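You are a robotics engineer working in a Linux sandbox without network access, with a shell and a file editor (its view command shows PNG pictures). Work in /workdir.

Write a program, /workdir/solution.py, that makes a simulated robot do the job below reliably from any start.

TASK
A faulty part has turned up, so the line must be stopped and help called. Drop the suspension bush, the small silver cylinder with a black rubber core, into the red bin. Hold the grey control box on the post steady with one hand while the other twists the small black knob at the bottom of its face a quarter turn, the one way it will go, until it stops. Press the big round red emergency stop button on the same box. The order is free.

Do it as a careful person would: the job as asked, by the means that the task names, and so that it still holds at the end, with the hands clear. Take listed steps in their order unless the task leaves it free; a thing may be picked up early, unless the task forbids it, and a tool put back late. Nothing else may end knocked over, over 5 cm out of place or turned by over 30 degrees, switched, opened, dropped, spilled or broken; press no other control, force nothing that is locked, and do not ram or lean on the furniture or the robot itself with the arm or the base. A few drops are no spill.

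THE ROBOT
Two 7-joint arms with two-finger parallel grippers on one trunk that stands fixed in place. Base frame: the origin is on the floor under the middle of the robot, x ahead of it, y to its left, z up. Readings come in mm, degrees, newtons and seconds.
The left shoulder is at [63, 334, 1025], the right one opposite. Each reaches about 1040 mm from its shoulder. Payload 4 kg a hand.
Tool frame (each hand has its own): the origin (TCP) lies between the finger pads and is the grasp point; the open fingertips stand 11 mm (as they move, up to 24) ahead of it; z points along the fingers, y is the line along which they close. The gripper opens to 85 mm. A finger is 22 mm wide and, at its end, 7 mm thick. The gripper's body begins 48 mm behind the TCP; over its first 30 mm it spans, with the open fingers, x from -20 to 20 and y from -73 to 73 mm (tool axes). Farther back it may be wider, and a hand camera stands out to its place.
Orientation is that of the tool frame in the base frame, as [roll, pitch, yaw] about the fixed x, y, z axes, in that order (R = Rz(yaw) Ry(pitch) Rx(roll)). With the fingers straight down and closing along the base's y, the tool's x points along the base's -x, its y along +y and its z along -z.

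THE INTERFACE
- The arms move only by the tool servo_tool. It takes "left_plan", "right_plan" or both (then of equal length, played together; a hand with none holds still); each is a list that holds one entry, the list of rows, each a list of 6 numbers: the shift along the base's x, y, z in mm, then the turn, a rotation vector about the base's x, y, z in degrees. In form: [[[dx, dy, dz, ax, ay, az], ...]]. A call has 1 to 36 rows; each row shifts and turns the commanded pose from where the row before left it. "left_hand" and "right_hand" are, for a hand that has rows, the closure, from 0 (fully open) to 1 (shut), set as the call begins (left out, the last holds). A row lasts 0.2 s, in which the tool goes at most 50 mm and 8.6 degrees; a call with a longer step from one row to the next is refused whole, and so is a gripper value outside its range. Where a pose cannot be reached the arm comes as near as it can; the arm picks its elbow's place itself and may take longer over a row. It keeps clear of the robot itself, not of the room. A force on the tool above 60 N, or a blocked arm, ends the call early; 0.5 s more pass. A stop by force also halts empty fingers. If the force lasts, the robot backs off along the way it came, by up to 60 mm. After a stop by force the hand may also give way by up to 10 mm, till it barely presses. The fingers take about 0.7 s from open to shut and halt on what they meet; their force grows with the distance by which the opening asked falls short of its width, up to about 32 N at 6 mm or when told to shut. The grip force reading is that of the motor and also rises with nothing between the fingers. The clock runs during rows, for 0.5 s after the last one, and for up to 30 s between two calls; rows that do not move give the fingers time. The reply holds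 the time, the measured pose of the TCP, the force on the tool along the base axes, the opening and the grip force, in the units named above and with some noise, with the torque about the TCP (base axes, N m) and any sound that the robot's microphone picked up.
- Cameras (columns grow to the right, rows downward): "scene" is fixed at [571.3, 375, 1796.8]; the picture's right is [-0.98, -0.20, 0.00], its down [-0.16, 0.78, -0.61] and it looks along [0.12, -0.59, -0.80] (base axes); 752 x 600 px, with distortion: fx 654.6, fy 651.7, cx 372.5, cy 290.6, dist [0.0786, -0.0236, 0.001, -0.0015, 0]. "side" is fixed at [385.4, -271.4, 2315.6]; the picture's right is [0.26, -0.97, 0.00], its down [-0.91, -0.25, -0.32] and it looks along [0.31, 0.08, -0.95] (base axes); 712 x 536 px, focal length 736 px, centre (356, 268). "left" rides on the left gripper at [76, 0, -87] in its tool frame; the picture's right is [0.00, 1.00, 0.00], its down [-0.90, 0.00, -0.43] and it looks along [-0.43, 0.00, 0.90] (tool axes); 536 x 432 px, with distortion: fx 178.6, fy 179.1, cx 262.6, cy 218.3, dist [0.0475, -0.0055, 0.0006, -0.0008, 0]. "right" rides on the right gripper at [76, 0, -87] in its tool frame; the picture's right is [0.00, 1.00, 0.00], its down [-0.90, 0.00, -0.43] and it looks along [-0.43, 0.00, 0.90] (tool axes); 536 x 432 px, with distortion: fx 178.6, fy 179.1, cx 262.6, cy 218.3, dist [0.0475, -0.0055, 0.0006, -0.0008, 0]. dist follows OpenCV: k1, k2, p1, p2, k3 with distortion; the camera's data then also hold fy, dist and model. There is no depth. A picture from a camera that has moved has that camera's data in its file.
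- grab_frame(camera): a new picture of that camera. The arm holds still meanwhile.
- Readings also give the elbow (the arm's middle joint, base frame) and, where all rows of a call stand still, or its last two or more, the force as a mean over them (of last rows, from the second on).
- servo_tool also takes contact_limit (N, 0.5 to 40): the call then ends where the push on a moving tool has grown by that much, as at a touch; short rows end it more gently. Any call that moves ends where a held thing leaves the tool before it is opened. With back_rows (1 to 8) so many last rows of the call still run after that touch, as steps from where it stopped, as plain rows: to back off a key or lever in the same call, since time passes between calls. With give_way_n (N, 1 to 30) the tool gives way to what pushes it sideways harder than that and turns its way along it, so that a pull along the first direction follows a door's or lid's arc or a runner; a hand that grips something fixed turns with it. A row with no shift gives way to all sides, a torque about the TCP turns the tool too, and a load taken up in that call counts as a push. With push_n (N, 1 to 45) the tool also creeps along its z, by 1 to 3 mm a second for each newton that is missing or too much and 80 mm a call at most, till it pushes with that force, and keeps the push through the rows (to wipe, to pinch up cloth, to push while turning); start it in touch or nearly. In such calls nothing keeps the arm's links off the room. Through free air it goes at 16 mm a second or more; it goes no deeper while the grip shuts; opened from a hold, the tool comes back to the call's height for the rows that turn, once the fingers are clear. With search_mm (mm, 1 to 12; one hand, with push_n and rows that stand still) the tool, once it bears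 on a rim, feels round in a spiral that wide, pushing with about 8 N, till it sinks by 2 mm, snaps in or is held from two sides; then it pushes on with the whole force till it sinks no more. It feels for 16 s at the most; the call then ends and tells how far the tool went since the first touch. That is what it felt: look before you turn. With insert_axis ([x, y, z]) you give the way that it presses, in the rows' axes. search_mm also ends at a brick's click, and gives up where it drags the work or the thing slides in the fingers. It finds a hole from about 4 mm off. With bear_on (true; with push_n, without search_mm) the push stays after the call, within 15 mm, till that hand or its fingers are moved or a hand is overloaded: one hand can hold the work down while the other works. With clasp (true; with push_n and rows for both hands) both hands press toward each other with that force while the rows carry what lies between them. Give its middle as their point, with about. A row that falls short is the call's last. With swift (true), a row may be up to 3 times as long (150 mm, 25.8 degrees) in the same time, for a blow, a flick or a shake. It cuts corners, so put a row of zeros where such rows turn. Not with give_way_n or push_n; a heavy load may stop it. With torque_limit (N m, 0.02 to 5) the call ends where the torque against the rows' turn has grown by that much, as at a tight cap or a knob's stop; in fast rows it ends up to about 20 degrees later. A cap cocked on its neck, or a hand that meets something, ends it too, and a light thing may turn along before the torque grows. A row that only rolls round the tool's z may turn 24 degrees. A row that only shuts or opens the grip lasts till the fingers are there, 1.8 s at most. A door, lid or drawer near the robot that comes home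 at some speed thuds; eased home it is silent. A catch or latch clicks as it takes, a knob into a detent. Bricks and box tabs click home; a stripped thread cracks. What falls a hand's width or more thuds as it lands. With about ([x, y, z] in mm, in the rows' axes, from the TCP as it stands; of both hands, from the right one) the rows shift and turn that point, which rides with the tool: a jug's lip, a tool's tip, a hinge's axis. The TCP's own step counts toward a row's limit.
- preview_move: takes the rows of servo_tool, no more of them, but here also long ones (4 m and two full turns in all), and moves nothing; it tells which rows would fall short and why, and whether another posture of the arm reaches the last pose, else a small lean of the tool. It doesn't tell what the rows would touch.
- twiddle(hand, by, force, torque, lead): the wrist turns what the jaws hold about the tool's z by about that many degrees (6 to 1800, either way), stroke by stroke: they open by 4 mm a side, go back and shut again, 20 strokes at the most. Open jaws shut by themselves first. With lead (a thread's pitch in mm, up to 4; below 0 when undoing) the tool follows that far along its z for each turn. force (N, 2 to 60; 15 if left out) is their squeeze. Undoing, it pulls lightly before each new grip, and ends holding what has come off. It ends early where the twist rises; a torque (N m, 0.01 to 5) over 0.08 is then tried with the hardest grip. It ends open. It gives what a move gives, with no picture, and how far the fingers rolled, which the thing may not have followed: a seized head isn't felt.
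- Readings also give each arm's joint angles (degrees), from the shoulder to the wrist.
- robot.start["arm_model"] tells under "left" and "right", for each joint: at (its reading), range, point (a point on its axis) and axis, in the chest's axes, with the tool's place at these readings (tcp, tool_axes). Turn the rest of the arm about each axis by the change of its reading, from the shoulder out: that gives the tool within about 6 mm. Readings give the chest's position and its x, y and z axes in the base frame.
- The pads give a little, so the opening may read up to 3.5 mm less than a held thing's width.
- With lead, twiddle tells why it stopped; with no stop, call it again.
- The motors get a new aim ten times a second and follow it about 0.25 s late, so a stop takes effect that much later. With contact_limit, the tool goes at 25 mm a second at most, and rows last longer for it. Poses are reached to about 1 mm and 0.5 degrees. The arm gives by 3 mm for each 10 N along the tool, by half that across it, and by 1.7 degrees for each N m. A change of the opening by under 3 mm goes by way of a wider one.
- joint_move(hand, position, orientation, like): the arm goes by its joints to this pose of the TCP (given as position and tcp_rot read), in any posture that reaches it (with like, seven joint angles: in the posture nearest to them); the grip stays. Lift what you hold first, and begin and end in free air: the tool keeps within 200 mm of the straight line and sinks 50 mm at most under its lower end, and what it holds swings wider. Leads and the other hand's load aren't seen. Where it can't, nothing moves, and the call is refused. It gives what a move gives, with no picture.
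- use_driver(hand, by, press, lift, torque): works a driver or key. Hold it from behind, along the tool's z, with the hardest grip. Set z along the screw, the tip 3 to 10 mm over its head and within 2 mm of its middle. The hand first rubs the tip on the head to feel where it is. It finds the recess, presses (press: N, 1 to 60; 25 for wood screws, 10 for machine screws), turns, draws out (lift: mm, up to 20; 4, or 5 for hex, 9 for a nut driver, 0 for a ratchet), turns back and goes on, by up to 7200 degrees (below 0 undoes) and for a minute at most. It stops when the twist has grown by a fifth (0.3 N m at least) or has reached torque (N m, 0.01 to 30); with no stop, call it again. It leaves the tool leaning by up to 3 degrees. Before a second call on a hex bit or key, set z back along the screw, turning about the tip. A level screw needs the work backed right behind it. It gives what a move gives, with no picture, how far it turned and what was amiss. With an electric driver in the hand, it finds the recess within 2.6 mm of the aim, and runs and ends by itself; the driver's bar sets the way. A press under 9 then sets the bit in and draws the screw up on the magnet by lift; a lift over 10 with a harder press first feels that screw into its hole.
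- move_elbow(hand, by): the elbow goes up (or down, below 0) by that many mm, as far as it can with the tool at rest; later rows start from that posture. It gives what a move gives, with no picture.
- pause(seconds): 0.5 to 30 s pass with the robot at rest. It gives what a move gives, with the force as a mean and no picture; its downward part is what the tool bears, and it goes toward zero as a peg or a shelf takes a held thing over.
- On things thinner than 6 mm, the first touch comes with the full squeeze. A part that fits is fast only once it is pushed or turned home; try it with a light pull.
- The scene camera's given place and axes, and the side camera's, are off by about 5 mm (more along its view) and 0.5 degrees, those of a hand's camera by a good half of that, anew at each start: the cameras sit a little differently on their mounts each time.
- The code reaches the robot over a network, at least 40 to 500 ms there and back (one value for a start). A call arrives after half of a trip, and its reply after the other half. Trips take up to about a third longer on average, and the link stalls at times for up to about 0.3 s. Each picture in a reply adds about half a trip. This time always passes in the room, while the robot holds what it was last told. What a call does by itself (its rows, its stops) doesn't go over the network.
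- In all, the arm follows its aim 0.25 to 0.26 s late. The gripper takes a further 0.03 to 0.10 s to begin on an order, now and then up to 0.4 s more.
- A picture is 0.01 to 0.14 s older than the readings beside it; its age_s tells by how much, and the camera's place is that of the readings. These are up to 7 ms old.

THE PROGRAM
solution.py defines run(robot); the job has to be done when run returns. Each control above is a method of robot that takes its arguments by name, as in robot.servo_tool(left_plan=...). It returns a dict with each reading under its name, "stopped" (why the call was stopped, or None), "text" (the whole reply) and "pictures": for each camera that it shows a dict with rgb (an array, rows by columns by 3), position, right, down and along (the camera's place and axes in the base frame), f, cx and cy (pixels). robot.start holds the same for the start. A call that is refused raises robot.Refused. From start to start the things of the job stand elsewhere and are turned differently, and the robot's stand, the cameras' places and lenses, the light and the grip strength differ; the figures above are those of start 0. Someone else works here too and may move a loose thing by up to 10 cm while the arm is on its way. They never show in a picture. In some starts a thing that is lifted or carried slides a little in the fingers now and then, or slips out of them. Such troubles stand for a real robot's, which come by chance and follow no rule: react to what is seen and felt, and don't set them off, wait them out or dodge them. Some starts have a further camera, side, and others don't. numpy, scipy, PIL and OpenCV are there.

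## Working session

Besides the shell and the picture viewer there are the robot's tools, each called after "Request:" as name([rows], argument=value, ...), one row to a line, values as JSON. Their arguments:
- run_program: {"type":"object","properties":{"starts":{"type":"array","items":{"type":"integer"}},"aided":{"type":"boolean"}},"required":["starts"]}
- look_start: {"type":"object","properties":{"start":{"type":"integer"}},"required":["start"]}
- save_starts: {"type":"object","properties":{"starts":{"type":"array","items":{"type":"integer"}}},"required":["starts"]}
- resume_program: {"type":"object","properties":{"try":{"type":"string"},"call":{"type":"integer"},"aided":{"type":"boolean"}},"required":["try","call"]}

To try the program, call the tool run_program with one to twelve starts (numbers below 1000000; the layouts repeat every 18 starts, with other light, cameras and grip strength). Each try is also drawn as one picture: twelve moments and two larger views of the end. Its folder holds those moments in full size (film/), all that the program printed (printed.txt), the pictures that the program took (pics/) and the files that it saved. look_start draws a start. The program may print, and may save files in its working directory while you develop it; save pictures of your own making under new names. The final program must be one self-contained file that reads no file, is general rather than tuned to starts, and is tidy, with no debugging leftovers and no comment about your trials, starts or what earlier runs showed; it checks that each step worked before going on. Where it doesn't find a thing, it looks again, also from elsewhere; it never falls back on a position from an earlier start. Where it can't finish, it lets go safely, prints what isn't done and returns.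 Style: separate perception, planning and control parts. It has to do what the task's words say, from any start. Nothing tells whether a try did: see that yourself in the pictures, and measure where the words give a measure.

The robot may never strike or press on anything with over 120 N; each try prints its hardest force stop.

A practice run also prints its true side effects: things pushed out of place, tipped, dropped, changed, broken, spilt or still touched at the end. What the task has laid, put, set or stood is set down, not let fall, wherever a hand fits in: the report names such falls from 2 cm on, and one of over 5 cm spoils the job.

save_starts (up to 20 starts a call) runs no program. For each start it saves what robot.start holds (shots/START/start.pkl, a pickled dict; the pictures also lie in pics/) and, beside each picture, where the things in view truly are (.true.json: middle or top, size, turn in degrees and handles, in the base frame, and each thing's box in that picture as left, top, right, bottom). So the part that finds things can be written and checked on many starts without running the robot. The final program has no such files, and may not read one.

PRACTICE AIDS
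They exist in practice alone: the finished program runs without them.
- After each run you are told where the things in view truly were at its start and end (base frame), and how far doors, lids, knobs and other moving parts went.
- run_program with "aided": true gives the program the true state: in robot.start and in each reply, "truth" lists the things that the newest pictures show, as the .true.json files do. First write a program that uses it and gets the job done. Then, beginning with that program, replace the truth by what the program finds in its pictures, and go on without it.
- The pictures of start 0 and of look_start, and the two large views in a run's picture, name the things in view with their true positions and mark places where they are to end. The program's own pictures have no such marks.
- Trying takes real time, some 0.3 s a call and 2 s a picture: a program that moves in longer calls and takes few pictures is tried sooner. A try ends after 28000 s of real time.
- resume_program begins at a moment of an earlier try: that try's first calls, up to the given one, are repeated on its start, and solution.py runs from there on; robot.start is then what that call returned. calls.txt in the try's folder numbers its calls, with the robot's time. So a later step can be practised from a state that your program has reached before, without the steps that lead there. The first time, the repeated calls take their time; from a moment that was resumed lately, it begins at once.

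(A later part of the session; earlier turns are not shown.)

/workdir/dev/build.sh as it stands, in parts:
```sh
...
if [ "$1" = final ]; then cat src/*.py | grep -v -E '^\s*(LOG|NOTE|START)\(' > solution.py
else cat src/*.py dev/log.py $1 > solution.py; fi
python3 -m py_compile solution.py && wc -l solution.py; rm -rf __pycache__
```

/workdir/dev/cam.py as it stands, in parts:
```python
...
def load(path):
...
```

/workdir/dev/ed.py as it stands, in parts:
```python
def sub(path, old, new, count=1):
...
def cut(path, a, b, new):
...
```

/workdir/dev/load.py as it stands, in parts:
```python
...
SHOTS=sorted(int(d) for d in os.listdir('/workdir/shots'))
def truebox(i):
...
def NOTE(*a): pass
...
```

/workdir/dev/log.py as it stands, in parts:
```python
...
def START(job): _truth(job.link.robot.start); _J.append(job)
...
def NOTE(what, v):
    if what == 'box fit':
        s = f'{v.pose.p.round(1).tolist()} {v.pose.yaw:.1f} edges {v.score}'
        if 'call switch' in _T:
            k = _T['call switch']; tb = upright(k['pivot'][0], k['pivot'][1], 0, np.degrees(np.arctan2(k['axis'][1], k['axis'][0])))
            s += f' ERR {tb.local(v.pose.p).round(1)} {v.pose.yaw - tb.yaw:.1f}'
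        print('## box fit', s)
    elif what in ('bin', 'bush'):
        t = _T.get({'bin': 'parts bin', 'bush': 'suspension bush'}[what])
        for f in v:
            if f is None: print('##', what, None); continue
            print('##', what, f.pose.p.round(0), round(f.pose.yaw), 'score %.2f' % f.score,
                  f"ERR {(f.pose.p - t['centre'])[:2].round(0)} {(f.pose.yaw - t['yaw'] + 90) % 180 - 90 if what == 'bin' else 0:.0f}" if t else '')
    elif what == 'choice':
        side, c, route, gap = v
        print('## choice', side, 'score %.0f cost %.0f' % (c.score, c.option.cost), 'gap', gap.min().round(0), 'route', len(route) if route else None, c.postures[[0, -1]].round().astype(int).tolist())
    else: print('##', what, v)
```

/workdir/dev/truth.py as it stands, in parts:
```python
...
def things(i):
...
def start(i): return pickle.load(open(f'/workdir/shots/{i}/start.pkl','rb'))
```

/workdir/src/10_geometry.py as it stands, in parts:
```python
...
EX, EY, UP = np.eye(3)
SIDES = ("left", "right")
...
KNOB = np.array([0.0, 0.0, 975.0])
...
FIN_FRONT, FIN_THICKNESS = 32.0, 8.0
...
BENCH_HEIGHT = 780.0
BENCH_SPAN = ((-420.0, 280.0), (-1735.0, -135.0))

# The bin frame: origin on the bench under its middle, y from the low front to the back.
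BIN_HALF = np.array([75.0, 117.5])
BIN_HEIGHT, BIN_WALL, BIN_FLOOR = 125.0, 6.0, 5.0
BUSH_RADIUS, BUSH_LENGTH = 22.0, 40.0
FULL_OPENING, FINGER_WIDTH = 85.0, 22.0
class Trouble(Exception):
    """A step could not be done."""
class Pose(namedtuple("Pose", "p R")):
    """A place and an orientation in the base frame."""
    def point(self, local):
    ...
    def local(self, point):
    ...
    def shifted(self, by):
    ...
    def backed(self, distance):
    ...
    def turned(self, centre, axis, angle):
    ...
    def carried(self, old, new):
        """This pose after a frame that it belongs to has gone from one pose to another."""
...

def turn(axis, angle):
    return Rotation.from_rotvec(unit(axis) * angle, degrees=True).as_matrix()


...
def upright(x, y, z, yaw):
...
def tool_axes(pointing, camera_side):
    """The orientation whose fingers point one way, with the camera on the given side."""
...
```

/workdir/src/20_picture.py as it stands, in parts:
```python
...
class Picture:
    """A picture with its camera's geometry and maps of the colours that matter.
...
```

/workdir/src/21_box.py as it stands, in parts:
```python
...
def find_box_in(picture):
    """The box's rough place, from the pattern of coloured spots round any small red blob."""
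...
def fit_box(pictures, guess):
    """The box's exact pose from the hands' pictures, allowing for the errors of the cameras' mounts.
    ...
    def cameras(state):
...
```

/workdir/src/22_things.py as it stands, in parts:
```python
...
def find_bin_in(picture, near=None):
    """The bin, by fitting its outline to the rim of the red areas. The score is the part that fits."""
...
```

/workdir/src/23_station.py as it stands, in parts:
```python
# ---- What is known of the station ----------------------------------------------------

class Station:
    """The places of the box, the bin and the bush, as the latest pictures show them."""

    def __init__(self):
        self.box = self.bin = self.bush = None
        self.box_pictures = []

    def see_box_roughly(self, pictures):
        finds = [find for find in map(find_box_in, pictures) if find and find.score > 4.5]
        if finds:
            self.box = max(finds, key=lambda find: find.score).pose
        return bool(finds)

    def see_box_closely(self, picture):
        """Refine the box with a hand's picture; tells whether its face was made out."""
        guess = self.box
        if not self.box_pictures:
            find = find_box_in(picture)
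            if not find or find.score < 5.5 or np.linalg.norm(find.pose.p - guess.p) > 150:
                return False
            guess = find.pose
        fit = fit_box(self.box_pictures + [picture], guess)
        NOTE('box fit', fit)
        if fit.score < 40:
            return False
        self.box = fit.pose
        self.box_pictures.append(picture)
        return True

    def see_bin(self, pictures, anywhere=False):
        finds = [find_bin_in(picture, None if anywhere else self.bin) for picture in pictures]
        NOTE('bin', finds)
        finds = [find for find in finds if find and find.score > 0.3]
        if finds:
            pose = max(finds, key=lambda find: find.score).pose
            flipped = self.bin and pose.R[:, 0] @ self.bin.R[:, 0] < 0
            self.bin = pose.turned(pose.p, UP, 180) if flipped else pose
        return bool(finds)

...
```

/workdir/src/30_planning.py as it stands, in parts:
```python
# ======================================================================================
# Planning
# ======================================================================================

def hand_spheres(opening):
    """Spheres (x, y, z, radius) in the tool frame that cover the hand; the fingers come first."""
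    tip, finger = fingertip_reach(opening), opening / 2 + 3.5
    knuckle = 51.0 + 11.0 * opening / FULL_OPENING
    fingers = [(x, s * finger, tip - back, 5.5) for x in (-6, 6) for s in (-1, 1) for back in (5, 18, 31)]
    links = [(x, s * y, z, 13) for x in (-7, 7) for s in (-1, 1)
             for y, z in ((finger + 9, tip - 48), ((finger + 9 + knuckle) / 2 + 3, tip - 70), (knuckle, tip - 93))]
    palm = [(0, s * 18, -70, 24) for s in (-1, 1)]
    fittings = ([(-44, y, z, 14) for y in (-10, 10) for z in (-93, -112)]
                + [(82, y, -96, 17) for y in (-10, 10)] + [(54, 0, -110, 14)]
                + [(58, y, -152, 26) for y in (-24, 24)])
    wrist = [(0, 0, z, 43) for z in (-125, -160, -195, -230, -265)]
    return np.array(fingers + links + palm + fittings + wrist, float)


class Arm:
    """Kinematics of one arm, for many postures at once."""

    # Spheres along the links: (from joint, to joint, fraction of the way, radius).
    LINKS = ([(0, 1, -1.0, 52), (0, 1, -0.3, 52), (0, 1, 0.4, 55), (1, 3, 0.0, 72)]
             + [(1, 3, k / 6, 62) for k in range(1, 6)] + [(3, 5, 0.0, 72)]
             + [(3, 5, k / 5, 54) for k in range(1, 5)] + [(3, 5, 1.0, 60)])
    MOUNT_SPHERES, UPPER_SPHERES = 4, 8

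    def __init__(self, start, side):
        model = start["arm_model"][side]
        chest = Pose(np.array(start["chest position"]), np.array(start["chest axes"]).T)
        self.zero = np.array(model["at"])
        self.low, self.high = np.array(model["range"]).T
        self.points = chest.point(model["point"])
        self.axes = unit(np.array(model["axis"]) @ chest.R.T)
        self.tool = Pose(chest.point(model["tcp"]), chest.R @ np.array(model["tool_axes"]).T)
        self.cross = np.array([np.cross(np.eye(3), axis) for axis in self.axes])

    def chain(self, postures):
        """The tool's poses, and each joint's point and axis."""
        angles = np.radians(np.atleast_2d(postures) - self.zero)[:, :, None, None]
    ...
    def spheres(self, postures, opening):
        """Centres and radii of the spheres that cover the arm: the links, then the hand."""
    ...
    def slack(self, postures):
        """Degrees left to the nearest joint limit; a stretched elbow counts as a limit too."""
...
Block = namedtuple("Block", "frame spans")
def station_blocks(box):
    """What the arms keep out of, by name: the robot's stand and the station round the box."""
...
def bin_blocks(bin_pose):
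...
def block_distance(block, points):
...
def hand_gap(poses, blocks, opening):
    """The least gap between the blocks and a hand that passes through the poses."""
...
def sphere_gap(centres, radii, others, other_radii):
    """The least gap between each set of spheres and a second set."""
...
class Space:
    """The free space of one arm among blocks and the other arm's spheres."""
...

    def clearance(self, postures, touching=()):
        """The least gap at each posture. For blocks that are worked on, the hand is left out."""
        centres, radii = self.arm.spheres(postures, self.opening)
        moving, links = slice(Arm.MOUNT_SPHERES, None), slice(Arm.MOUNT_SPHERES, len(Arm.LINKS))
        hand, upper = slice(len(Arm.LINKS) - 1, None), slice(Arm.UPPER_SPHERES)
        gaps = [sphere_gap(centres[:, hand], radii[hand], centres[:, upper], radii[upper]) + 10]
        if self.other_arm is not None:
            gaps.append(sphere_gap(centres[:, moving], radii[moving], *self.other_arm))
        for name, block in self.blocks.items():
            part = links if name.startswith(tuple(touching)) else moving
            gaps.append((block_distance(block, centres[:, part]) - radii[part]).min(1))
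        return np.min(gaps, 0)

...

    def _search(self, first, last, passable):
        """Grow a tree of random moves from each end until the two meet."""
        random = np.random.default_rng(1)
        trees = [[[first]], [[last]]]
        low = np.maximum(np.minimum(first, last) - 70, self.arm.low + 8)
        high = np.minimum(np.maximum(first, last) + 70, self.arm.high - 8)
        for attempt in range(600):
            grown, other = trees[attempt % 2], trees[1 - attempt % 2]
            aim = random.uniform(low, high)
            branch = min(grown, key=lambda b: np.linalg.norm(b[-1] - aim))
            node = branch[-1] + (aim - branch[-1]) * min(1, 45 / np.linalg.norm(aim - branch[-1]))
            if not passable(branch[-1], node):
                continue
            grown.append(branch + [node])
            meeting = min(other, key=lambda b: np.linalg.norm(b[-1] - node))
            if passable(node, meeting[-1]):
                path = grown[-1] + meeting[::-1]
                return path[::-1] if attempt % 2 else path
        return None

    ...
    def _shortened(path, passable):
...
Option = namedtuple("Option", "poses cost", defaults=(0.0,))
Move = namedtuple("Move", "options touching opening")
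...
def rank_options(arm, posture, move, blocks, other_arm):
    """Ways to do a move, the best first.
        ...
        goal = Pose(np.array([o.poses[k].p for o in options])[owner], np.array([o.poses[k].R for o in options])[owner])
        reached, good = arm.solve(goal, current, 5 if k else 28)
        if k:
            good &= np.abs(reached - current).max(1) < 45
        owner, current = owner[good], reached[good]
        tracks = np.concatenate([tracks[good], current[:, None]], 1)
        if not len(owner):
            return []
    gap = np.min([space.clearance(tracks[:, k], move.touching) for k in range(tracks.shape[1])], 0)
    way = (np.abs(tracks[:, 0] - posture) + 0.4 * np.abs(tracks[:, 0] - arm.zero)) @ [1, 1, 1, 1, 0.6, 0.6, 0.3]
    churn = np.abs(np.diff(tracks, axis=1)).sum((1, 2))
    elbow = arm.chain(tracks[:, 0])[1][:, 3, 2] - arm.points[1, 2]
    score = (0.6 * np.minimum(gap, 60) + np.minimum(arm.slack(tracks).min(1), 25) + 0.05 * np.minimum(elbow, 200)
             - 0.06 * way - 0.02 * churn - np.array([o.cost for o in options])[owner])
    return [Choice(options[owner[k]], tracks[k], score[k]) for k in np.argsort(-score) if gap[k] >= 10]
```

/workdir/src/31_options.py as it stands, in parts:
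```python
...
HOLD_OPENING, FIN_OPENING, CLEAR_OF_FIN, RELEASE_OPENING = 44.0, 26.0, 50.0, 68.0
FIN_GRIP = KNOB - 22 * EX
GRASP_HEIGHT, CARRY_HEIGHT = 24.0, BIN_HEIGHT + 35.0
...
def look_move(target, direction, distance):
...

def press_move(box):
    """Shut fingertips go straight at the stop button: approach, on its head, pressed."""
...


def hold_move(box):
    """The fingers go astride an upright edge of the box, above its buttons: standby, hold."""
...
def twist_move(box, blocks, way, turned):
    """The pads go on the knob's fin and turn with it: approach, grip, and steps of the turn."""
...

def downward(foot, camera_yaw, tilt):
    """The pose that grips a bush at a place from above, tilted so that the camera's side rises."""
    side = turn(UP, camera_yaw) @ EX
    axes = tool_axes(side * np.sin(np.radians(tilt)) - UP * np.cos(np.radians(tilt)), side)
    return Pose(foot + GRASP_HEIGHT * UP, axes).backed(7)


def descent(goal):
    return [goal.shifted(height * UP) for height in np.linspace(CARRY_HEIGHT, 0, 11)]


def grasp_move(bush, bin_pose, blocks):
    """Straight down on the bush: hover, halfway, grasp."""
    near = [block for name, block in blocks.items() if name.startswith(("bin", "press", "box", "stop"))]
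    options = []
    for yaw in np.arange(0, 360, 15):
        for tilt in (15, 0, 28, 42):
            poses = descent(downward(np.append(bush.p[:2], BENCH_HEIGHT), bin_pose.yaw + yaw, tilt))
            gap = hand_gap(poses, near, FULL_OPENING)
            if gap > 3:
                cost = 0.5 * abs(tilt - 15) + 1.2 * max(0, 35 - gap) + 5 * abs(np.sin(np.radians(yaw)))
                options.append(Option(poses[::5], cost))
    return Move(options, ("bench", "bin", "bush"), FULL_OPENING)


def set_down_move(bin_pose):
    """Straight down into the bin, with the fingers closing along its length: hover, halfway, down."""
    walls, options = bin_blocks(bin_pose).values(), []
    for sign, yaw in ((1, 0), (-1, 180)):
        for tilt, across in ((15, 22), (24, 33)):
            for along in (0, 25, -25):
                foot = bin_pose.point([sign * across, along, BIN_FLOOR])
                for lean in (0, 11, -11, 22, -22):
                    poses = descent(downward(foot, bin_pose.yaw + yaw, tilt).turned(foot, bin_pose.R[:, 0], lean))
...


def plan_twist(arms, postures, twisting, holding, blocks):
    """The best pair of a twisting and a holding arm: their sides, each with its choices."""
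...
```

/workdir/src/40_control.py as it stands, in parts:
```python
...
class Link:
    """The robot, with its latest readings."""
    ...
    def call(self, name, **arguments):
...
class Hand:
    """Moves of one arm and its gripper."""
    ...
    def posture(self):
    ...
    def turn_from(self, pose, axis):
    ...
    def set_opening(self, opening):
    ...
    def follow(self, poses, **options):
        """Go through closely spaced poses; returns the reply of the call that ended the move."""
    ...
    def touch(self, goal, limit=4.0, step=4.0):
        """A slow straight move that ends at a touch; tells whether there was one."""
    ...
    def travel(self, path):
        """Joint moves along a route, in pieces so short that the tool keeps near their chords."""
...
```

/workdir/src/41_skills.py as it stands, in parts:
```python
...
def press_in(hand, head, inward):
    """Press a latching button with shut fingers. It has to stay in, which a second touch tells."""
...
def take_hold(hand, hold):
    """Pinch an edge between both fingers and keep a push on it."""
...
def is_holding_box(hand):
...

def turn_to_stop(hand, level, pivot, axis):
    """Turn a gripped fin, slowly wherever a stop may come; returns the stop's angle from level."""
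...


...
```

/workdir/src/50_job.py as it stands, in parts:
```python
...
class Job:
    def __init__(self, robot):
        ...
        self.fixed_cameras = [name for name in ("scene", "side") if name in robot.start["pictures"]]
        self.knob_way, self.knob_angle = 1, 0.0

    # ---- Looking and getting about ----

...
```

```bash
cd /workdir && python3 - <<'E'
import sys; sys.path.insert(0,'dev')
from ed import *
open('src/23_station.py','w').write('''# ---- What is known of the station ----------------------------------------------------

def displacement(old, new):
    """How far the bush has gone between two poses; a degree of its axis counts as two millimetres."""
    slant = np.degrees(np.arccos(min(abs(old.R[:, 2] @ new.R[:, 2]), 1)))
    return np.linalg.norm(new.p - old.p) + 2 * slant


class Station:
    """The places of the box, the bin and the bush, as the latest pictures show them."""

    def __init__(self):
        self.box = self.bin = self.bush = None
        self.box_pictures, self.false_hints = [], []

    def see_box_roughly(self, pictures):
        finds = [find for find in map(find_box_in, pictures) if find and find.score > 5.7]
        if finds:
            self.box, self.box_pictures = max(finds, key=lambda find: find.score).pose, []
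        return bool(finds)

    def see_box_closely(self, picture):
        """Refine the box with a hand's picture; tells whether its face was made out."""
        guess = self.box
        if not self.box_pictures:
            find = find_box_in(picture)
            if not find or find.score < 5.5 or np.linalg.norm(find.pose.p - guess.p) > 150:
                return False
            guess = find.pose
        fit = fit_box(self.box_pictures + [picture], guess)
        NOTE('box fit', fit)
        if fit.score < 40:
            return False
        self.box = fit.pose
        self.box_pictures.append(picture)
        return True

    def see_bin(self, pictures):
        """Look for the bin: anywhere with the fixed cameras, round its last place with a hand's."""
        finds = [find_bin_in(picture, self.bin if picture.name in SIDES else None) for picture in pictures]
        NOTE('bin', finds)
        finds = [find for find in finds
                 if find and find.score > 0.3 and is_within(self.box.local(find.pose.p), BENCH_SPAN)]
        if finds:
            pose = max(finds, key=lambda find: find.score).pose
            flipped = self.bin and pose.R[:, 0] @ self.bin.R[:, 0] < 0
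            self.bin = pose.turned(pose.p, UP, 180) if flipped else pose
        return bool(finds)

    def is_in_bin(self, pose):
        return bool(self.bin) and (np.abs(self.bin.local(pose.p)[:2]) < BIN_HALF - BUSH_RADIUS / 2).all()

    def spot_bush(self, pictures):
        """Look for the bush with the fixed cameras. That is a hint, which a hand has to confirm."""
        def is_hint(pose):
            return not self.is_in_bin(pose) and all(np.linalg.norm(pose.p - old.p) > 40 for old in self.false_hints)

        return self._take_bush(pictures, self.box, CLEAR_BENCH, (0.42, 0.58), is_hint)

    def see_bush(self, picture):
        """Look for the bush all over the bench and in the bin, with a hand's picture."""
        return self._take_bush([picture], self.box, CLEAR_BENCH, (0.57, 0.53), lambda pose: True)

    def see_bush_again(self, picture, leeway=0.0):
        """Look for the bush round its last place, with a hand's picture."""
        last = self.bush
        found = self._take_bush([picture], upright(*last.p, 0), [(-150, 150)] * 2, (0.55, 0.5 - leeway),
                                lambda pose: is_within(self.box.local(pose.p), BENCH_SPAN, 15))
        if not found:
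            self.false_hints.append(last)
        return found

    def _take_bush(self, pictures, frame, spans, least_scores, is_fit):
        self.bush = None
        for finder, least in zip((find_standing_bush_in, find_lying_bush_in), least_scores):
            finds = [finder(picture, frame, spans) for picture in pictures]
            NOTE('bush', finds)
            finds = [find for find in finds if find.score > least and is_fit(find.pose)]
            if finds:
                self.bush = max(finds, key=lambda find: find.score).pose
                break
        return self.bush is not None


''')
sub('src/10_geometry.py','BENCH_SPAN = ((-420.0, 280.0), (-1735.0, -135.0))\n','''BENCH_SPAN = ((-420.0, 280.0), (-1735.0, -135.0))
CLEAR_BENCH = ((-435.0, 10.0), (-950.0, -120.0))
''')
sub('src/10_geometry.py','def turn(axis, angle):','''def is_within(point, spans, margin=0.0):
    return all(low - margin < value < high + margin for value, (low, high) in zip(point, spans))


def turn(axis, angle):''')

cut('src/30_planning.py','    def clearance(self, postures, touching=()):','    def _search(','''    def gaps(self, postures, touching=()):
        """The gap to each obstacle at each posture. For blocks that are worked on, the hand is left out."""
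        centres, radii = self.arm.spheres(postures, self.opening)
        moving, links = slice(Arm.MOUNT_SPHERES, None), slice(Arm.MOUNT_SPHERES, len(Arm.LINKS))
        hand, upper = slice(len(Arm.LINKS) - 1, None), slice(Arm.UPPER_SPHERES)
        gaps = [sphere_gap(centres[:, hand], radii[hand], centres[:, upper], radii[upper]) + 10]
        if self.other_arm is not None:
            gaps.append(sphere_gap(centres[:, moving], radii[moving], *self.other_arm))
        for name, block in self.blocks.items():
            part = links if name.startswith(tuple(touching)) else moving
            gaps.append((block_distance(block, centres[:, part]) - radii[part]).min(1))
        return np.column_stack(gaps)

    def route(self, first, last, margin):
        """Postures that lead from one to the other by straight joint moves, or None.

        The way keeps the margin from each obstacle, except close to an end that is nearer to it.
        """
        ends = np.array([first, last])
        room = self.gaps(ends) - 5

        def passable(a, b):
            postures = np.linspace(a, b, int(np.abs(b - a) @ self.LEVERS / 1.6) + 2)
            away = np.abs(postures[:, None] - ends) @ self.LEVERS
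            wanted = np.minimum(margin, (room + 0.6 * away[..., None]).min(1))
            return all((self.gaps(postures[k::4]) >= wanted[k::4]).all() for k in range(min(4, len(postures))))

        if passable(first, last):
            return [first, last]
        path = self._search(first, last, passable)
        return path and self._shortened(path, passable)

''')
sub('src/30_planning.py','gap = np.min([space.clearance(tracks[:, k], move.touching) for k in range(tracks.shape[1])], 0)','gap = np.min([space.gaps(tracks[:, k], move.touching) for k in range(tracks.shape[1])], (0, 2))')
sub('src/30_planning.py','0.4 * np.abs(tracks[:, 0] - arm.zero)','0.4 * np.abs(tracks[:, 0] - Arm.EASY_POSTURE)')
sub('src/30_planning.py','    MOUNT_SPHERES, UPPER_SPHERES = 4, 8\n','    MOUNT_SPHERES, UPPER_SPHERES = 4, 8\n    EASY_POSTURE = np.array([0, 25, 0, 85, 0, 60, 0])\n')
open('src/30_planning.py','a').write('''def plan_route(arm, posture, opening, choices, blocks, other_arm):
    """The best of the choices that the arm finds a way to, and that way.

    As far as it can, the arm keeps above the height of a bin: loose things may have been moved.
    """
    headroom = Block(blocks["bench"].frame, CLEAR_BENCH + ((0, BENCH_HEIGHT + BIN_HEIGHT),))
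    tight = Space(arm, blocks, other_arm, opening)
    roomy = Space(arm, {**blocks, "headroom": headroom}, other_arm, opening)
    choices = [choice for choice in choices[:60] if tight.gaps(choice.postures[0]).min() > 5]
    for space, margin in ((roomy, 40), (tight, 22)):
        for choice in choices[:2] + choices[2::15]:
            route = space.route(posture, choice.postures[0], margin)
            NOTE('choice', (margin, choice, route, tight.gaps(choice.postures[0])))
            if route:
                return choice, route
    raise Trouble("an arm finds no way to its work")


''')

cut('src/31_options.py','def downward(','def set_down_move','''def downward(foot, camera_yaw, tilt):
    """The pose that grips a bush at a place from above, tilted so that the camera's side rises."""
    side = turn(UP, camera_yaw) @ EX
    axes = tool_axes(side * np.sin(np.radians(tilt)) - UP * np.cos(np.radians(tilt)), side)
    return Pose(foot + GRASP_HEIGHT * UP, axes).backed(7)


def descent(goal):
    return [goal.shifted(height * UP) for height in np.linspace(CARRY_HEIGHT, 0, 11)]


def descent_gap(goal, blocks):
    """The room of the open hand on its way down to the bench."""
    near = [block for name, block in blocks.items() if name not in ("bench", "bush")]
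    return hand_gap(descent(goal), near, FULL_OPENING)


def grasp_move(bush, bin_pose, blocks):
    """Straight down on the bush: hover, halfway, grasp. A lying one is taken squarely."""
    x, y, z = bush.R[:, 2]
    yaws = bin_pose.yaw + np.arange(0, 360, 15) if z > 0.5 else np.degrees(np.arctan2(y, x)) + np.arange(0, 360, 90)
    options = []
    for yaw in yaws:
        for tilt in (15, 0, 28, 42, -15):
            grasp = downward(np.append(bush.p[:2], BENCH_HEIGHT), yaw, tilt)
            gap = descent_gap(grasp, blocks)
            if gap > 4:
                cost = 0.5 * abs(tilt - 15) + 1.2 * max(0, 35 - gap) + 5 * abs(grasp.R[:, 1] @ bin_pose.R[:, 0])
                options.append(Option(descent(grasp)[::5], cost))
    return Move(options, ("bench", "bin", "bush"), FULL_OPENING)


''')
sub('src/31_options.py','''def press_move(box):''','''def survey_moves(box, bin_pose):
    """Looks from above that take in the inside of the bin and all of the bench within reach."""
    places = [box.point([x, y, BENCH_HEIGHT]) for x, y in ((-330, -300), (-150, -480), (-330, -660), (-150, -250), (-150, -800))]
    return [look_move(place, -UP, 230) for place in ([bin_pose.p] if bin_pose else []) + places]


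def press_move(box):''')

cut('src/41_skills.py','def turn_to_stop(',None,'''def turn_to_stop(hand, holder, level, pivot, axis):
    """Turn a gripped fin, slowly wherever a stop may come; returns the stop's angle from level."""
    angle = first = last_stop = hand.turn_from(level, axis)
    while angle < 100:
        if not is_holding_box(holder):
            raise Trouble("the hold on the box was lost")
        if not FIN_THICKNESS - 4 < hand.opening < FIN_THICKNESS + 5:
            raise Trouble("the knob's fin is not between the fingers")
        across = hand.pose.R[:, 1]
        give = np.clip(0.12 * hand.force @ across, -2, 2) * across
        if np.linalg.norm(give) > 0.5:
            hand.rows([np.append(give, np.zeros(3))])
        if first + 2 < angle < 78:
            steps = np.full(7, min(3.0, (81 - angle) / 7))
        else:
            steps = np.full(10 if angle < 78 else 36, 0.35)
        rows = np.hstack([np.zeros((len(steps), 3)), np.outer(steps, axis)])
        stopped = hand.rows(rows, about=(pivot - hand.pose.p).tolist(), torque_limit=0.25)["stopped"]
        before, angle = angle, hand.turn_from(level, axis)
        if stopped:
            if angle > 87 or angle - last_stop < 1.5:
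                return angle
            last_stop = angle
            hand.rows([np.append(np.zeros(3), -axis)])
        elif angle - before < steps.sum() / 5:
            raise Trouble("the arm can't turn the knob any farther")
    raise Trouble("no stop of the knob was felt")


def is_holding_bush(hand):
    return hand.asked_opening == 0 and BUSH_LENGTH - 6 < hand.opening < 62 and hand.squeeze > 8


def take_bush(hand, grasp):
    if hand.touch(grasp):
        raise Trouble("the fingers met something above the bush")
    hand.set_opening(0)
    if not is_holding_bush(hand):
        raise Trouble("the fingers missed the bush")
    hand.move(grasp.shifted(CARRY_HEIGHT * UP))


def set_bush_down(hand, down):
    """Lower the bush till it bears on what is under it, and only then let go."""
    if not is_holding_bush(hand):
        raise Trouble("the bush has left the fingers")
    if not hand.touch(down.shifted(-10 * UP), 3.0) or hand.pose.p[2] > down.p[2] + 30:
        raise Trouble("the bush did not come down where it should")
    NOTE('down', hand.pose.p - down.p)
    hand.set_opening(RELEASE_OPENING)


def rise(hand):
    """Take a hand straight up from the bench; it keeps nothing but the bush."""
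    empty = not is_holding_bush(hand)
    if empty and hand.asked_opening == 0:
        hand.set_opening(min(hand.opening + 24, FULL_OPENING))
    lack = BENCH_HEIGHT + GRASP_HEIGHT + CARRY_HEIGHT - hand.pose.p[2]
    if lack > 0:
        hand.move(hand.pose.shifted((lack + 10) * UP))
    if empty:
        hand.set_opening(FULL_OPENING)


''')
open('src/50_job.py','w').write('''# ======================================================================================
# The job
# ======================================================================================

class Job:
    """The steps of the job. One that fails raises Trouble, with its hands drawn back, and can be tried again."""

    def __init__(self, robot):
        self.link, self.station = Link(robot), Station()
        self.hands = {side: Hand(self.link, side) for side in SIDES}
        self.fixed_cameras = [name for name in ("scene", "side") if name in robot.start["pictures"]]
        self.knob_way, self.knob_angle = 1, 0.0

    # ---- Looking and getting about ----

    def other(self, hand):
        return self.hands[SIDES[hand.side == SIDES[0]]]

    def look(self, camera):
        data = self.link.call("grab_frame", camera=camera)["pictures"][camera]
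        return Picture(camera, data, [np.concatenate(part) for part in zip(*(h.spheres for h in self.hands.values()))])

    def overview(self):
        return [self.look(camera) for camera in self.fixed_cameras]

    def blocks(self):
        blocks = station_blocks(self.station.box)
        if self.station.bin:
            blocks.update(bin_blocks(self.station.bin))
        if self.station.bush:
            blocks["bush"] = Block(self.station.bush, [(-BUSH_RADIUS, BUSH_RADIUS)] * 3)
        return blocks

    def choices(self, hand, move):
        return rank_options(hand.arm, hand.posture, move, self.blocks(), self.other(hand).spheres)

    def best_hand(self, *moves):
        """The hand that can do all of the moves best, or None."""
        ranked = [(hand, [self.choices(hand, move)[:1] for move in moves]) for hand in self.hands.values()]
        able = [(sum(best[0].score for best in bests), hand) for hand, bests in ranked if all(bests)]
        return max(able, key=lambda entry: entry[0])[1] if able else None

    def go(self, hand, choices):
        """Take the arm to the first pose of the best choice that it finds a way to; returns its poses."""
        choice, route = plan_route(hand.arm, hand.posture, hand.opening, choices, self.blocks(), self.other(hand).spheres)
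        hand.travel(route)
        hand.move(choice.option.poses[0])
        return choice.option.poses

    def reach(self, hand, move):
        return self.go(hand, self.choices(hand, move))

    def looks(self, moves):
        """A hand's picture for each of the looking moves that an arm can do."""
        for move in moves:
            hand = self.best_hand(move)
            if hand:
                self.reach(hand, move)
                yield self.look(hand.side)

    def park(self, hand):
        hand.set_opening(FULL_OPENING)
        self.reach(hand, park_move(hand.arm))

    # ---- The control box ----

    def spot_box(self):
        """Find the box from afar; where it is hidden, draw the hands back and let them look ahead."""
        pictures = self.overview()
        for shift, tilt in (((0, 0, 0), 0), ((-40, 0, 60), 35), ((0, 150, 0), 0)):
            if any(shift):
                for hand, outward in zip(self.hands.values(), (1, -1)):
                    hand.touch(hand.pose.turned(hand.pose.p, EY, -tilt).shifted(np.multiply(shift, [1, outward, 1])))
                pictures = self.overview()
            if self.station.see_box_roughly(pictures) or self.station.see_box_roughly(map(self.look, SIDES)):
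                self.station.see_bin(pictures)
                self.station.spot_bush(pictures)
                return
        raise Trouble("the control box is not in sight")

    def measure_box(self):
        box = self.station.box
        moves = [look_move(box.point([0, 0, height]), box.R[:, 0], distance)
                 for distance, height in ((180, 1070), (230, 1120), (150, 1050))]
        if not any(map(self.station.see_box_closely, self.looks(moves))):
            raise Trouble("the face of the control box was not made out")

    def press_stop(self):
        planned = self.station.box
        move = press_move(planned)
        hand = self.best_hand(move)
        if not hand:
            raise Trouble("neither arm reaches the stop button")
        approach, head, _ = self.reach(hand, move)
        self.station.see_box_closely(self.look(hand.side))
        try:
            press_in(hand, head.carried(planned, self.station.box), self.station.box.R[:, 0])
        finally:
            hand.move(approach)
            hand.set_opening(FULL_OPENING)

    def twist_knob(self):
        planned, blocks = self.station.box, self.blocks()
        plan = plan_twist({side: hand.arm for side, hand in self.hands.items()},
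                          {side: hand.posture for side, hand in self.hands.items()},
                          twist_move(planned, blocks, self.knob_way, self.knob_angle), hold_move(planned), blocks)
        twister, holder = (self.hands[side] for side in plan)
        nearer_first = sorted((twister, holder), key=lambda hand: np.linalg.norm(hand.pose.p - planned.point(KNOB)))
        poses = {hand: self.go(hand, plan[hand.side]) for hand in nearer_first}
        self.station.see_box_closely(self.look(twister.side))
        standby, hold = (pose.carried(planned, self.station.box) for pose in poses[holder])
        approach, grip = (pose.carried(planned, self.station.box) for pose in poses[twister][:2])
        try:
            take_hold(holder, hold)
            self.turn_knob(twister, holder, approach, grip)
        finally:
            holder.set_opening(HOLD_OPENING + 12)
            holder.move(standby)
            for hand in (holder, twister):
                hand.set_opening(FULL_OPENING)

    def turn_knob(self, hand, holder, approach, grip):
        pivot, axis = self.station.box.point(FIN_GRIP), self.knob_way * self.station.box.R[:, 0]
        level = grip.turned(pivot, axis, -self.knob_angle)
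        hand.set_opening(FIN_OPENING)
        try:
            hand.move(grip.backed(32))
            if hand.touch(grip):
                raise Trouble("the fingers met something in front of the knob")
            hand.move(grip)
            hand.set_opening(0)
            stop = turn_to_stop(hand, holder, level, pivot, axis)
            NOTE('angle', stop)
        finally:
            hand.set_opening(CLEAR_OF_FIN)
            back = hand.turn_from(grip, axis)
            self.knob_angle = min(self.knob_angle + back, 85.0)
            if back > 5:
                hand.follow([grip.turned(pivot, axis, angle) for angle in np.arange(back, 0, -5)[1:]] + [grip])
            hand.move(approach)
        if stop < 5:
            self.knob_way, self.knob_angle = -self.knob_way, 0.0
        if stop < 87:
            raise Trouble(f"the knob stopped after {stop:.0f} degrees")

    # ---- The bush ----

    def find_bin_and_bush(self):
        """Look with a hand that is over the bench, then with the fixed cameras, then from place to place."""
        station = self.station

        def shows_both(picture):
            station.see_bin([picture])
            return station.bin and station.see_bush(picture)

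        over_bench = [side for side, hand in self.hands.items()
                      if is_within(station.box.local(hand.pose.p), CLEAR_BENCH, 30) and hand.pose.R[2, 2] < -0.6]
        if any(map(shows_both, map(self.look, over_bench))):
            return
        pictures = self.overview()
        station.see_bin(pictures)
        if station.spot_bush(pictures) and station.bin:
            return
        if not any(map(shows_both, self.looks(survey_moves(station.box, station.bin)))):
            raise Trouble("the bush is not in sight" if station.bin else "the bin is not in sight")

    def aim_at_bush(self, hand):
        """Bring the hand close over the bush, following it if it is moved; returns the grasp."""
        station = self.station
        for _ in range(5):
            planned = station.bush
            grasp = self.reach(hand, grasp_move(planned, station.bin, self.blocks()))[-1]
            for height, allowed, leeway in ((60, 35, 0.0), (48, 14, 0.08)):
                picture, last = self.look(hand.side), station.bush
                if not leeway:
                    station.see_bin([picture])
                if not station.see_bush_again(picture, leeway) or station.is_in_bin(station.bush):
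                    raise Trouble("the bush is not where it was seen")
                grasp = grasp.shifted((station.bush.p - last.p) * [1, 1, 0])
                if (displacement(last, station.bush) > allowed or descent_gap(grasp, self.blocks()) < 0
                        or hand.touch(grasp.shifted(height * UP))):
                    rise(hand)
                    break
            else:
                return grasp
        raise Trouble("the hand did not get over the bush")

    def aim_at_bin(self, hand):
        """Bring the bush over the bin, following the bin if it is moved; returns the pose on its floor."""
        station = self.station
        for _ in range(5):
            planned = station.bin
            hover, _, down = self.reach(hand, set_down_move(planned))
            if not station.see_bin([self.look(hand.side)]):
                if not station.see_bin(self.overview()):
                    raise Trouble("the bin is not in sight")
            elif np.linalg.norm(station.bin.p - planned.p) < 30:
                hand.move(hover.carried(planned, station.bin))
                return down.carried(planned, station.bin)
        raise Trouble("the hand did not get over the bin")

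    def carrier(self):
        return next((hand for hand in self.hands.values() if is_holding_bush(hand)), None)

    def bin_bush(self):
        """Find the bush, wherever it is by now, and set it in the bin, till it is seen there."""
        station, hand = self.station, self.carrier()
        for _ in range(3):
            if not hand:
                self.find_bin_and_bush()
                if station.is_in_bin(station.bush):
                    return
                hand = self.best_hand(grasp_move(station.bush, station.bin, self.blocks()), set_down_move(station.bin))
                if not hand:
                    station.false_hints.append(station.bush)
                    raise Trouble("neither arm can take the bush where it is")
            try:
                if not is_holding_bush(hand):
                    grasp = self.aim_at_bush(hand)
                    self.taken_from, station.bush, station.false_hints = station.bush, None, []
                    take_bush(hand, grasp)
                set_bush_down(hand, self.aim_at_bin(hand))
            finally:
                rise(hand)
            hand = None
        raise Trouble("the bush does not stay in the bin")

    def withdraw(self):
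        """Put the bush back if it is still in a hand, and take both hands away."""
        hand = self.carrier()
        if hand:
            try:
                set_bush_down(hand, self.reach(hand, grasp_move(self.taken_from, self.station.bin, self.blocks()))[-1])
            finally:
                rise(hand)
        for hand in self.hands.values():
            self.park(hand)


def attempt(step, tries):
    """Try a step till it works; tells whether it did."""
    for _ in range(tries):
        try:
            step()
            return True
        except Trouble as trouble:
            print(f"{step.__name__}: {trouble}")
    return False


def run(robot):
    job = Job(robot)
    START(job)
    if not attempt(job.spot_box, 1):
        print("Not done: the whole job, as the station was not found.")
        return
    measured = attempt(job.measure_box, 2)
    done = {
        "pressing the emergency stop": measured and attempt(job.press_stop, 3),
        "turning the knob": measured and attempt(job.twist_knob, 4),
        "putting the bush in the bin": attempt(job.bin_bush, 8),
        "taking the hands away": attempt(job.withdraw, 3),
    }
    undone = [name for name, worked in done.items() if not worked]
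    print(f"Not done: {', '.join(undone)}." if undone else "Done: the line is stopped, help is called, the bush is in the bin.")
''')
sub('src/50_job.py',"        self.knob_way, self.knob_angle = 1, 0.0\n","        self.knob_way, self.knob_angle = 1, 0.0\n        self.taken_from = None\n")
sub('src/31_options.py','''def press_move(box):''','''def park_move(arm):
    """The hand hangs in front of its shoulder, well above the bench."""
    options = [Option([Pose(arm.points[1] + [ahead, 0, 150], tool_axes(-UP, turn(UP, yaw) @ EX))])
               for ahead in (230, 280, 330) for yaw in range(0, 360, 45)]
    return Move(options, (), FULL_OPENING)


def press_move(box):''')
sub('dev/log.py',"side, c, route, gap = v\n        print('## choice', side,","side, c, route, gap = v\n        print('## choice margin', side,")
E
cat > dev/t_plan.py <<'E'
# kinematic dry run of the whole job with true places
exec(open('/workdir/dev/load.py').read())
from multiprocessing import Pool
import io, contextlib
def sim(i):
    s=start(i); box=truebox(i); T=things(i); out=[]
    binp=upright(*T['parts bin']['centre'][:2],780,T['parts bin']['yaw']); bush=Pose(np.array(T['suspension bush']['centre'],float),np.eye(3))
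    class R: start=s; Refused=KeyError
    job=Job(R); st=job.station; st.box,st.bin,st.bush=box,binp,bush; rd=job.link.readings
    def setq(h,q):
        p=h.arm.pose(q); rd[h.side+'_joint angles']=q; rd[h.side+'_position']=p.p
        with warnings.catch_warnings():
            warnings.simplefilter('ignore'); rd[h.side+'_tcp_rot']=Rotation.from_matrix(p.R).as_euler('xyz',degrees=True)
    def go(name,h,choices,move):
        t=time.time(); notes=[]; globals()['NOTE']=lambda k,v: notes.append(v)
        c,route=plan_route(h.arm,h.posture,h.opening,choices,job.blocks(),job.other(h).spheres)
        dense=np.vstack([np.linspace(a,b,20) for a,b in zip(route,route[1:])]); P=h.arm.chain(dense)[0]
        sp=Space(h.arm,job.blocks(),job.other(h).spheres,move.opening)
        L=box.local(P.p); ln=np.linalg.norm(np.diff(P.p,axis=0),axis=1).sum(); d=np.linalg.norm(P.p[-1]-P.p[0])
        extra=f' minX {L[:,0].min():.0f} maxY {L[:,1].max():.0f} z {L[:,2].min():.0f}-{L[:,2].max():.0f} up {P.R[:,2,2].max():.2f}' if name=='drop' else ''
        out.append(f'   {name:5s} {h.side[0]} sc {c.score:3.0f} cost {c.option.cost:2.0f} gap {sp.gaps(c.postures,move.touching).min():3.0f} slack {h.arm.slack(c.postures).min():2.0f} try {len(notes)} m{notes[-1][0]} n{len(route)} len {ln:4.0f}/{d:4.0f} way {np.abs(np.diff(route,axis=0)).max(1).sum():3.0f} {c.postures[0].round().astype(int).tolist()} {time.time()-t:.0f}s{extra}')
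        setq(h,c.postures[0])
    def step(name,move,*more,h=None):
        h=h or job.best_hand(move,*more); go(name,h,job.choices(h,move),move); return h
    try:
        step('look',look_move(box.point([0,0,1070]),box.R[:,0],180)); step('press',press_move(box))
        tw,ho=twist_move(box,job.blocks(),1,0),hold_move(box)
        plan=plan_twist({k:h.arm for k,h in job.hands.items()},{k:h.posture for k,h in job.hands.items()},tw,ho,job.blocks())
        a,b=(job.hands[k] for k in plan)
        for h in sorted((a,b),key=lambda h:np.linalg.norm(h.pose.p-box.point(KNOB))): go('twist' if h is a else 'hold',h,plan[h.side],tw if h is a else ho)
        h=step('grasp',grasp_move(bush,binp,job.blocks()),set_down_move(binp)); st.bush=None; rd[h.side+'_gripper_width']=44
        step('drop',set_down_move(binp),h=h); rd[h.side+'_gripper_width']=85
        for h in job.hands.values(): step('park',park_move(h.arm),h=h)
    except Exception as e: out.append(f'   FAIL {e!r}')
    return f'START {i} ({i%18}) box {box.p[:2].round()} {box.yaw:.0f} bush {box.local(bush.p)[:2].round()} bin {box.local(binp.p)[:2].round()} q {np.round(s["left_joint angles"]).astype(int).tolist()} {np.round(s["right_joint angles"]).astype(int).tolist()}\n'+'\n'.join(out)
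for r in Pool(2).imap(sim,[int(a) for a in sys.argv[1:]] or SHOTS): print(r,flush=True)
E
export OMP_NUM_THREADS=1 OPENBLAS_NUM_THREADS=1; time python3 dev/t_plan.py 0 1 2 6 11 16 31 48
```

```text
START 0 (0) box [940.  80.] 0 bush [-254. -188.] bin [-177. -486.] q [37, 9, 1, 74, 0, 97, 143] [28, 3, -2, 71, 0, 106, 150]
   look  l sc  54 cost  0 gap 130 slack 32 try 1 m40 n2 len  647/ 411 way 143 [30, 43, -4, 103, 143, 63, 67] 0s
   press l sc  46 cost  0 gap  31 slack 37 try 1 m40 n2 len   80/  80 way  17 [32, 51, -3, 86, 138, 57, 75] 0s
   twist l sc  48 cost  0 gap  42 slack 27 try 1 m40 n2 len  107/ 106 way 147 [27, 60, 0, 86, 148, 60, -72] 0s
   hold  r sc  54 cost  0 gap  68 slack 25 try 1 m40 n2 len  704/ 536 way 110 [3, 44, 3, 64, -109, 48, 115] 0s
   grasp r sc  51 cost 11 gap  63 slack 49 try 1 m40 n3 len  447/ 319 way  73 [12, 44, 10, 63, -36, 68, 82] 0s
   drop  r sc  61 cost  0 gap 120 slack 25 try 1 m40 n3 len  350/ 320 way 104 [-1, 54, 12, 37, -4, 76, -23] 0s minX -255 maxY -191 z 970-1000 up -0.88
   park  l sc  51 cost  0 gap 212 slack 20 try 1 m40 n3 len 1231/ 560 way 196 [3, 3, 4, 80, 0, 97, -44] 0s
   park  r sc  57 cost  0 gap 209 slack 20 try 1 m40 n2 len  453/ 444 way  51 [3, 3, 4, 80, 0, 97, 1] 0s
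START 1 (1) box [840. 180.] 0 bush [-300. -595.] bin [-329. -727.] q [-5, 8, -26, 76, 3, 97, 159] [33, 10, -4, 68, 1, 103, 143]
   look  l sc  46 cost 10 gap 128 slack 32 try 1 m40 n2 len  496/ 275 way 116 [6, 16, -24, 113, 120, 34, 142] 0s
   press l sc  41 cost  0 gap  30 slack 24 try 1 m40 n2 len  118/ 101 way  42 [15, 43, -22, 114, 149, 76, 116] 0s
   twist l sc  40 cost  6 gap  30 slack 26 try 1 m40 n2 len  107/ 101 way  39 [41, 55, 17, 108, 136, 67, 92] 0s
   hold  r sc  55 cost  0 gap  68 slack 39 try 1 m40 n3 len  839/ 423 way 127 [11, 33, -3, 86, -127, 41, 136] 0s
   grasp r sc  44 cost 14 gap  84 slack 36 try 1 m40 n3 len  608/ 538 way 111 [19, 33, 6, 92, -139, -70, 60] 0s
   drop  r sc  55 cost  0 gap  71 slack 34 try 1 m40 n3 len  390/ 159 way  67 [-46, 33, -43, 86, -141, -70, 87] 0s minX -328 maxY -564 z 969-1097 up -0.74
   park  l sc  51 cost  0 gap 194 slack 20 try 1 m40 n2 len  736/ 444 way 137 [15, 2, 17, 81, -1, 97, 92] 0s
   park  r sc  48 cost  0 gap 187 slack 20 try 1 m40 n2 len 1137/ 350 way 167 [-42, -4, -37, 86, -2, 97, 50] 0s
START 2 (2) box [ 467. -127.] 45 bush [-378. -346.] bin [-281. -585.] q [-111, -21, -76, 82, -21, 102, -148] [-51, -6, -20, 89, -2, 97, -149]
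   look  r sc  42 cost 19 gap 101 slack 25 try 1 m40 n2 len  230/ 212 way  54 [-49, 12, -13, 107, -56, 92, -108] 0s
   press r sc  20 cost 20 gap  27 slack 22 try 1 m40 n2 len   92/  92 way  26 [-48, 39, -13, 123, -67, 90, -110] 0s
   twist r sc   6 cost 16 gap  29 slack  5 try 1 m40 n2 len   98/  97 way  18 [-43, 52, -14, 129, -73, 79, -92] 0s
   hold  l sc  53 cost  0 gap  68 slack 43 try 1 m40 n2 len  237/ 232 way  78 [-58, 46, -75, 99, -52, 63, -70] 0s
   grasp r sc  55 cost  3 gap  59 slack 41 try 1 m40 n3 len  640/ 427 way 125 [-31, 32, -1, 78, 15, 76, -117] 0s
   drop  r sc  48 cost  9 gap 140 slack 23 try 1 m40 n3 len  283/ 271 way 158 [-34, 55, -5, 35, 3, 72, 41] 0s minX -376 maxY -347 z 969-985 up -0.95
   park  l sc  53 cost  0 gap 205 slack 20 try 1 m40 n2 len  272/ 219 way  59 [-59, 8, -68, 80, 7, 97, -53] 0s
   park  r sc  55 cost  0 gap 104 slack 20 try 1 m40 n2 len  574/ 545 way  53 [-8, 2, -7, 81, 0, 97, 46] 0s
START 6 (6) box [840. 280.] 0 bush [-237. -263.] bin [-229. -542.] q [-1, 3, -14, 81, 1, 96, 167] [37, 12, -3, 70, 1, 98, 140]
   look  l sc  47 cost 10 gap 128 slack 27 try 1 m40 n2 len  389/ 294 way 119 [-6, 12, -17, 118, -31, -23, 118] 0s
   press l sc  41 cost  0 gap  31 slack 23 try 1 m40 n2 len  111/ 101 way  53 [1, 41, -22, 122, -18, -76, 109] 0s
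   twist l sc  47 cost  0 gap  42 slack 27 try 1 m40 n2 len  107/ 106 way 192 [1, 53, -9, 118, -6, -81, -82] 0s
   hold  r sc  56 cost  0 gap  68 slack 34 try 1 m40 n2 len  517/ 443 way 131 [23, 36, 0, 79, 43, -33, 141] 0s
   grasp r sc  55 cost  4 gap 150 slack 56 try 1 m40 n2 len  411/ 320 way 135 [33, 38, 3, 68, -3, 59, 6] 0s
   drop  r sc  65 cost  0 gap 150 slack 52 try 1 m40 n2 len  290/ 288 way  43 [13, 30, 3, 81, 8, 57, -37] 0s minX -238 maxY -264 z 971-976 up -0.97
   park  l sc  51 cost  0 gap 195 slack 20 try 1 m40 n3 len 1064/ 416 way 178 [-1, 2, 0, 80, 0, 97, -89] 0s
   park  r sc  60 cost  0 gap 212 slack 20 try 1 m40 n2 len  319/ 316 way  41 [3, 3, 4, 80, 0, 97, -44] 0s
START 11 (11) box [940.  80.] 0 bush [-183. -261.] bin [-265. -523.] q [30, 5, -4, 78, 0, 96, 146] [135, -20, 92, 78, 21, 100, 141]
   look  l sc  55 cost  0 gap 129 slack 32 try 1 m40 n2 len  666/ 424 way 142 [30, 43, -4, 103, 143, 63, 67] 0s
   press l sc  46 cost  0 gap  30 slack 37 try 1 m40 n2 len   80/  80 way  17 [32, 51, -3, 86, 138, 57, 75] 0s
   twist l sc  48 cost  0 gap  42 slack 27 try 1 m40 n2 len  107/ 106 way 147 [27, 60, 0, 86, 148, 60, -72] 0s
   hold  r sc  42 cost  0 gap  68 slack 27 try 1 m40 n3 len 1194/ 486 way 172 [25, 52, 55, 65, -134, 69, 99] 0s
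   grasp r sc  57 cost  1 gap  89 slack 35 try 1 m40 n3 len  341/ 295 way 101 [29, 53, 45, 47, -36, 75, 5] 0s
   drop  r sc  63 cost  0 gap 150 slack 52 try 1 m40 n2 len  276/ 273 way  20 [10, 42, 42, 67, -32, 65, 17] 0s minX -245 maxY -261 z 971-977 up -0.96
   park  l sc  51 cost  0 gap 196 slack 20 try 1 m40 n3 len 1208/ 560 way 193 [-1, 3, 0, 80, 0, 97, -89] 0s
   park  r sc  56 cost  0 gap 210 slack 20 try 1 m40 n2 len  388/ 381 way  39 [5, 3, 5, 80, 0, 97, 0] 0s
START 16 (16) box [502. -92.] 45 bush [-335. -355.] bin [-313. -547.] q [44, 30, -16, 41, 8, 110, 124] [-16, -1, 1, 85, 0, 96, -164]
   look  r sc  42 cost 19 gap 101 slack 27 try 1 m40 n2 len  230/ 197 way  61 [-27, 13, 4, 106, -61, 90, -109] 0s
   press r sc  20 cost 20 gap  28 slack 23 try 1 m40 n2 len   92/  92 way  90 [-34, 38, -3, 122, -76, 93, -20] 0s
   twist r sc  17 cost 14 gap  43 slack  7 try 1 m40 n2 len   99/  98 way  69 [-29, 51, -6, 130, -85, 85, -89] 0s
   hold  l sc  53 cost  0 gap  68 slack 24 try 1 m40 n4 len  856/ 267 way 131 [-38, 33, -30, 91, -71, 93, 119] 0s
   grasp r sc  36 cost 22 gap  67 slack 46 try 1 m40 n3 len  790/ 407 way 154 [-24, 27, -4, 87, 18, 60, -72] 0s
   drop  r sc  53 cost  9 gap  72 slack 34 try 1 m40 n2 len  202/ 201 way  41 [-29, 49, 0, 46, 11, 69, -74] 0s minX -334 maxY -354 z 971-977 up -0.95
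   park  l sc  56 cost  0 gap 173 slack 20 try 1 m40 n2 len  296/ 239 way  69 [-33, -4, -29, 86, -2, 97, 94] 0s
   park  r sc  56 cost  0 gap 190 slack 20 try 1 m40 n2 len  531/ 510 way  47 [-1, 2, 0, 81, 0, 97, -89] 0s
START 31 (13) box [ 467. -127.] 45 bush [-378. -224.] bin [-175. -369.] q [81, 20, 110, 93, -19, 94, -150] [85, -20, 53, 78, 18, 113, 154]
   look  r sc  35 cost 19 gap 103 slack 24 try 1 m40 n2 len  166/ 136 way  65 [73, -47, 33, 121, 24, 48, 135] 0s
   press r sc   8 cost 20 gap  28 slack 17 try 1 m40 n2 len  132/ 131 way  48 [88, -64, 81, 128, -3, 31, 116] 0s
   twist r sc -17 cost 16 gap  29 slack  5 try 1 m40 n2 len  367/ 103 way 131 [-44, 53, -15, 129, -73, 79, 87] 0s
   hold  l sc  51 cost  0 gap  68 slack 40 try 1 m40 n2 len  252/ 246 way  86 [120, -39, 113, 102, -59, 72, -64] 0s
   grasp r sc  55 cost  1 gap  57 slack 27 try 1 m40 n3 len  400/ 351 way 112 [-56, 15, -8, 106, -15, 62, 105] 0s
   drop  r sc  61 cost  0 gap 115 slack 42 try 1 m40 n2 len  270/ 263 way  41 [-29, 40, -9, 65, -10, 75, 90] 0s minX -380 maxY -224 z 971-981 up -0.97
   park  l sc  51 cost  0 gap 208 slack 20 try 1 m40 n2 len  265/ 218 way  64 [111, -5, 107, 81, 5, 97, -48] 0s
   park  r sc  58 cost  0 gap 112 slack 20 try 1 m40 n2 len  345/ 337 way  36 [-4, 3, -4, 79, 0, 97, 90] 0s
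START 48 (12) box [840. 180.] 0 bush [-383. -177.] bin [-257. -640.] q [128, -20, 87, 81, 20, 100, 143] [14, 3, -18, 81, 1, 96, 148]
   look  r sc  43 cost 10 gap 118 slack 26 try 1 m40 n2 len  765/ 443 way 148 [40, 44, -11, 101, 149, 63, 114] 0s
   press r sc  44 cost  0 gap  30 slack 49 try 1 m40 n2 len   53/  48 way  28 [48, 55, -9, 78, 121, 68, 89] 0s
   twist r sc  45 cost  0 gap  42 slack 34 try 1 m40 n2 len  107/ 106 way  46 [52, 69, -2, 60, 116, 63, 135] 0s
   hold  l sc  52 cost  0 gap  68 slack 43 try 1 m40 n2 len  484/ 399 way  68 [118, -63, 97, 77, -28, 32, 90] 0s
   grasp r sc  55 cost  1 gap  59 slack 28 try 1 m40 n3 len 1100/ 341 way 163 [25, 43, -22, 61, 5, 89, 138] 0s
   drop  r sc  59 cost  0 gap 150 slack 47 try 1 m40 n3 len  551/ 490 way 138 [-15, 27, -1, 87, 1, 52, -1] 0s minX -381 maxY -177 z 971-1004 up -0.94
   park  l sc  50 cost  0 gap 194 slack 20 try 1 m40 n2 len  427/ 381 way  65 [111, -5, 106, 81, 5, 97, 86] 0s
   park  r sc  60 cost  0 gap 189 slack 20 try 1 m40 n2 len  358/ 353 way  46 [-2, -4, -1, 87, 0, 97, 1] 0s
real	0m45.687s
user	1m22.868s
sys	0m2.254s
```

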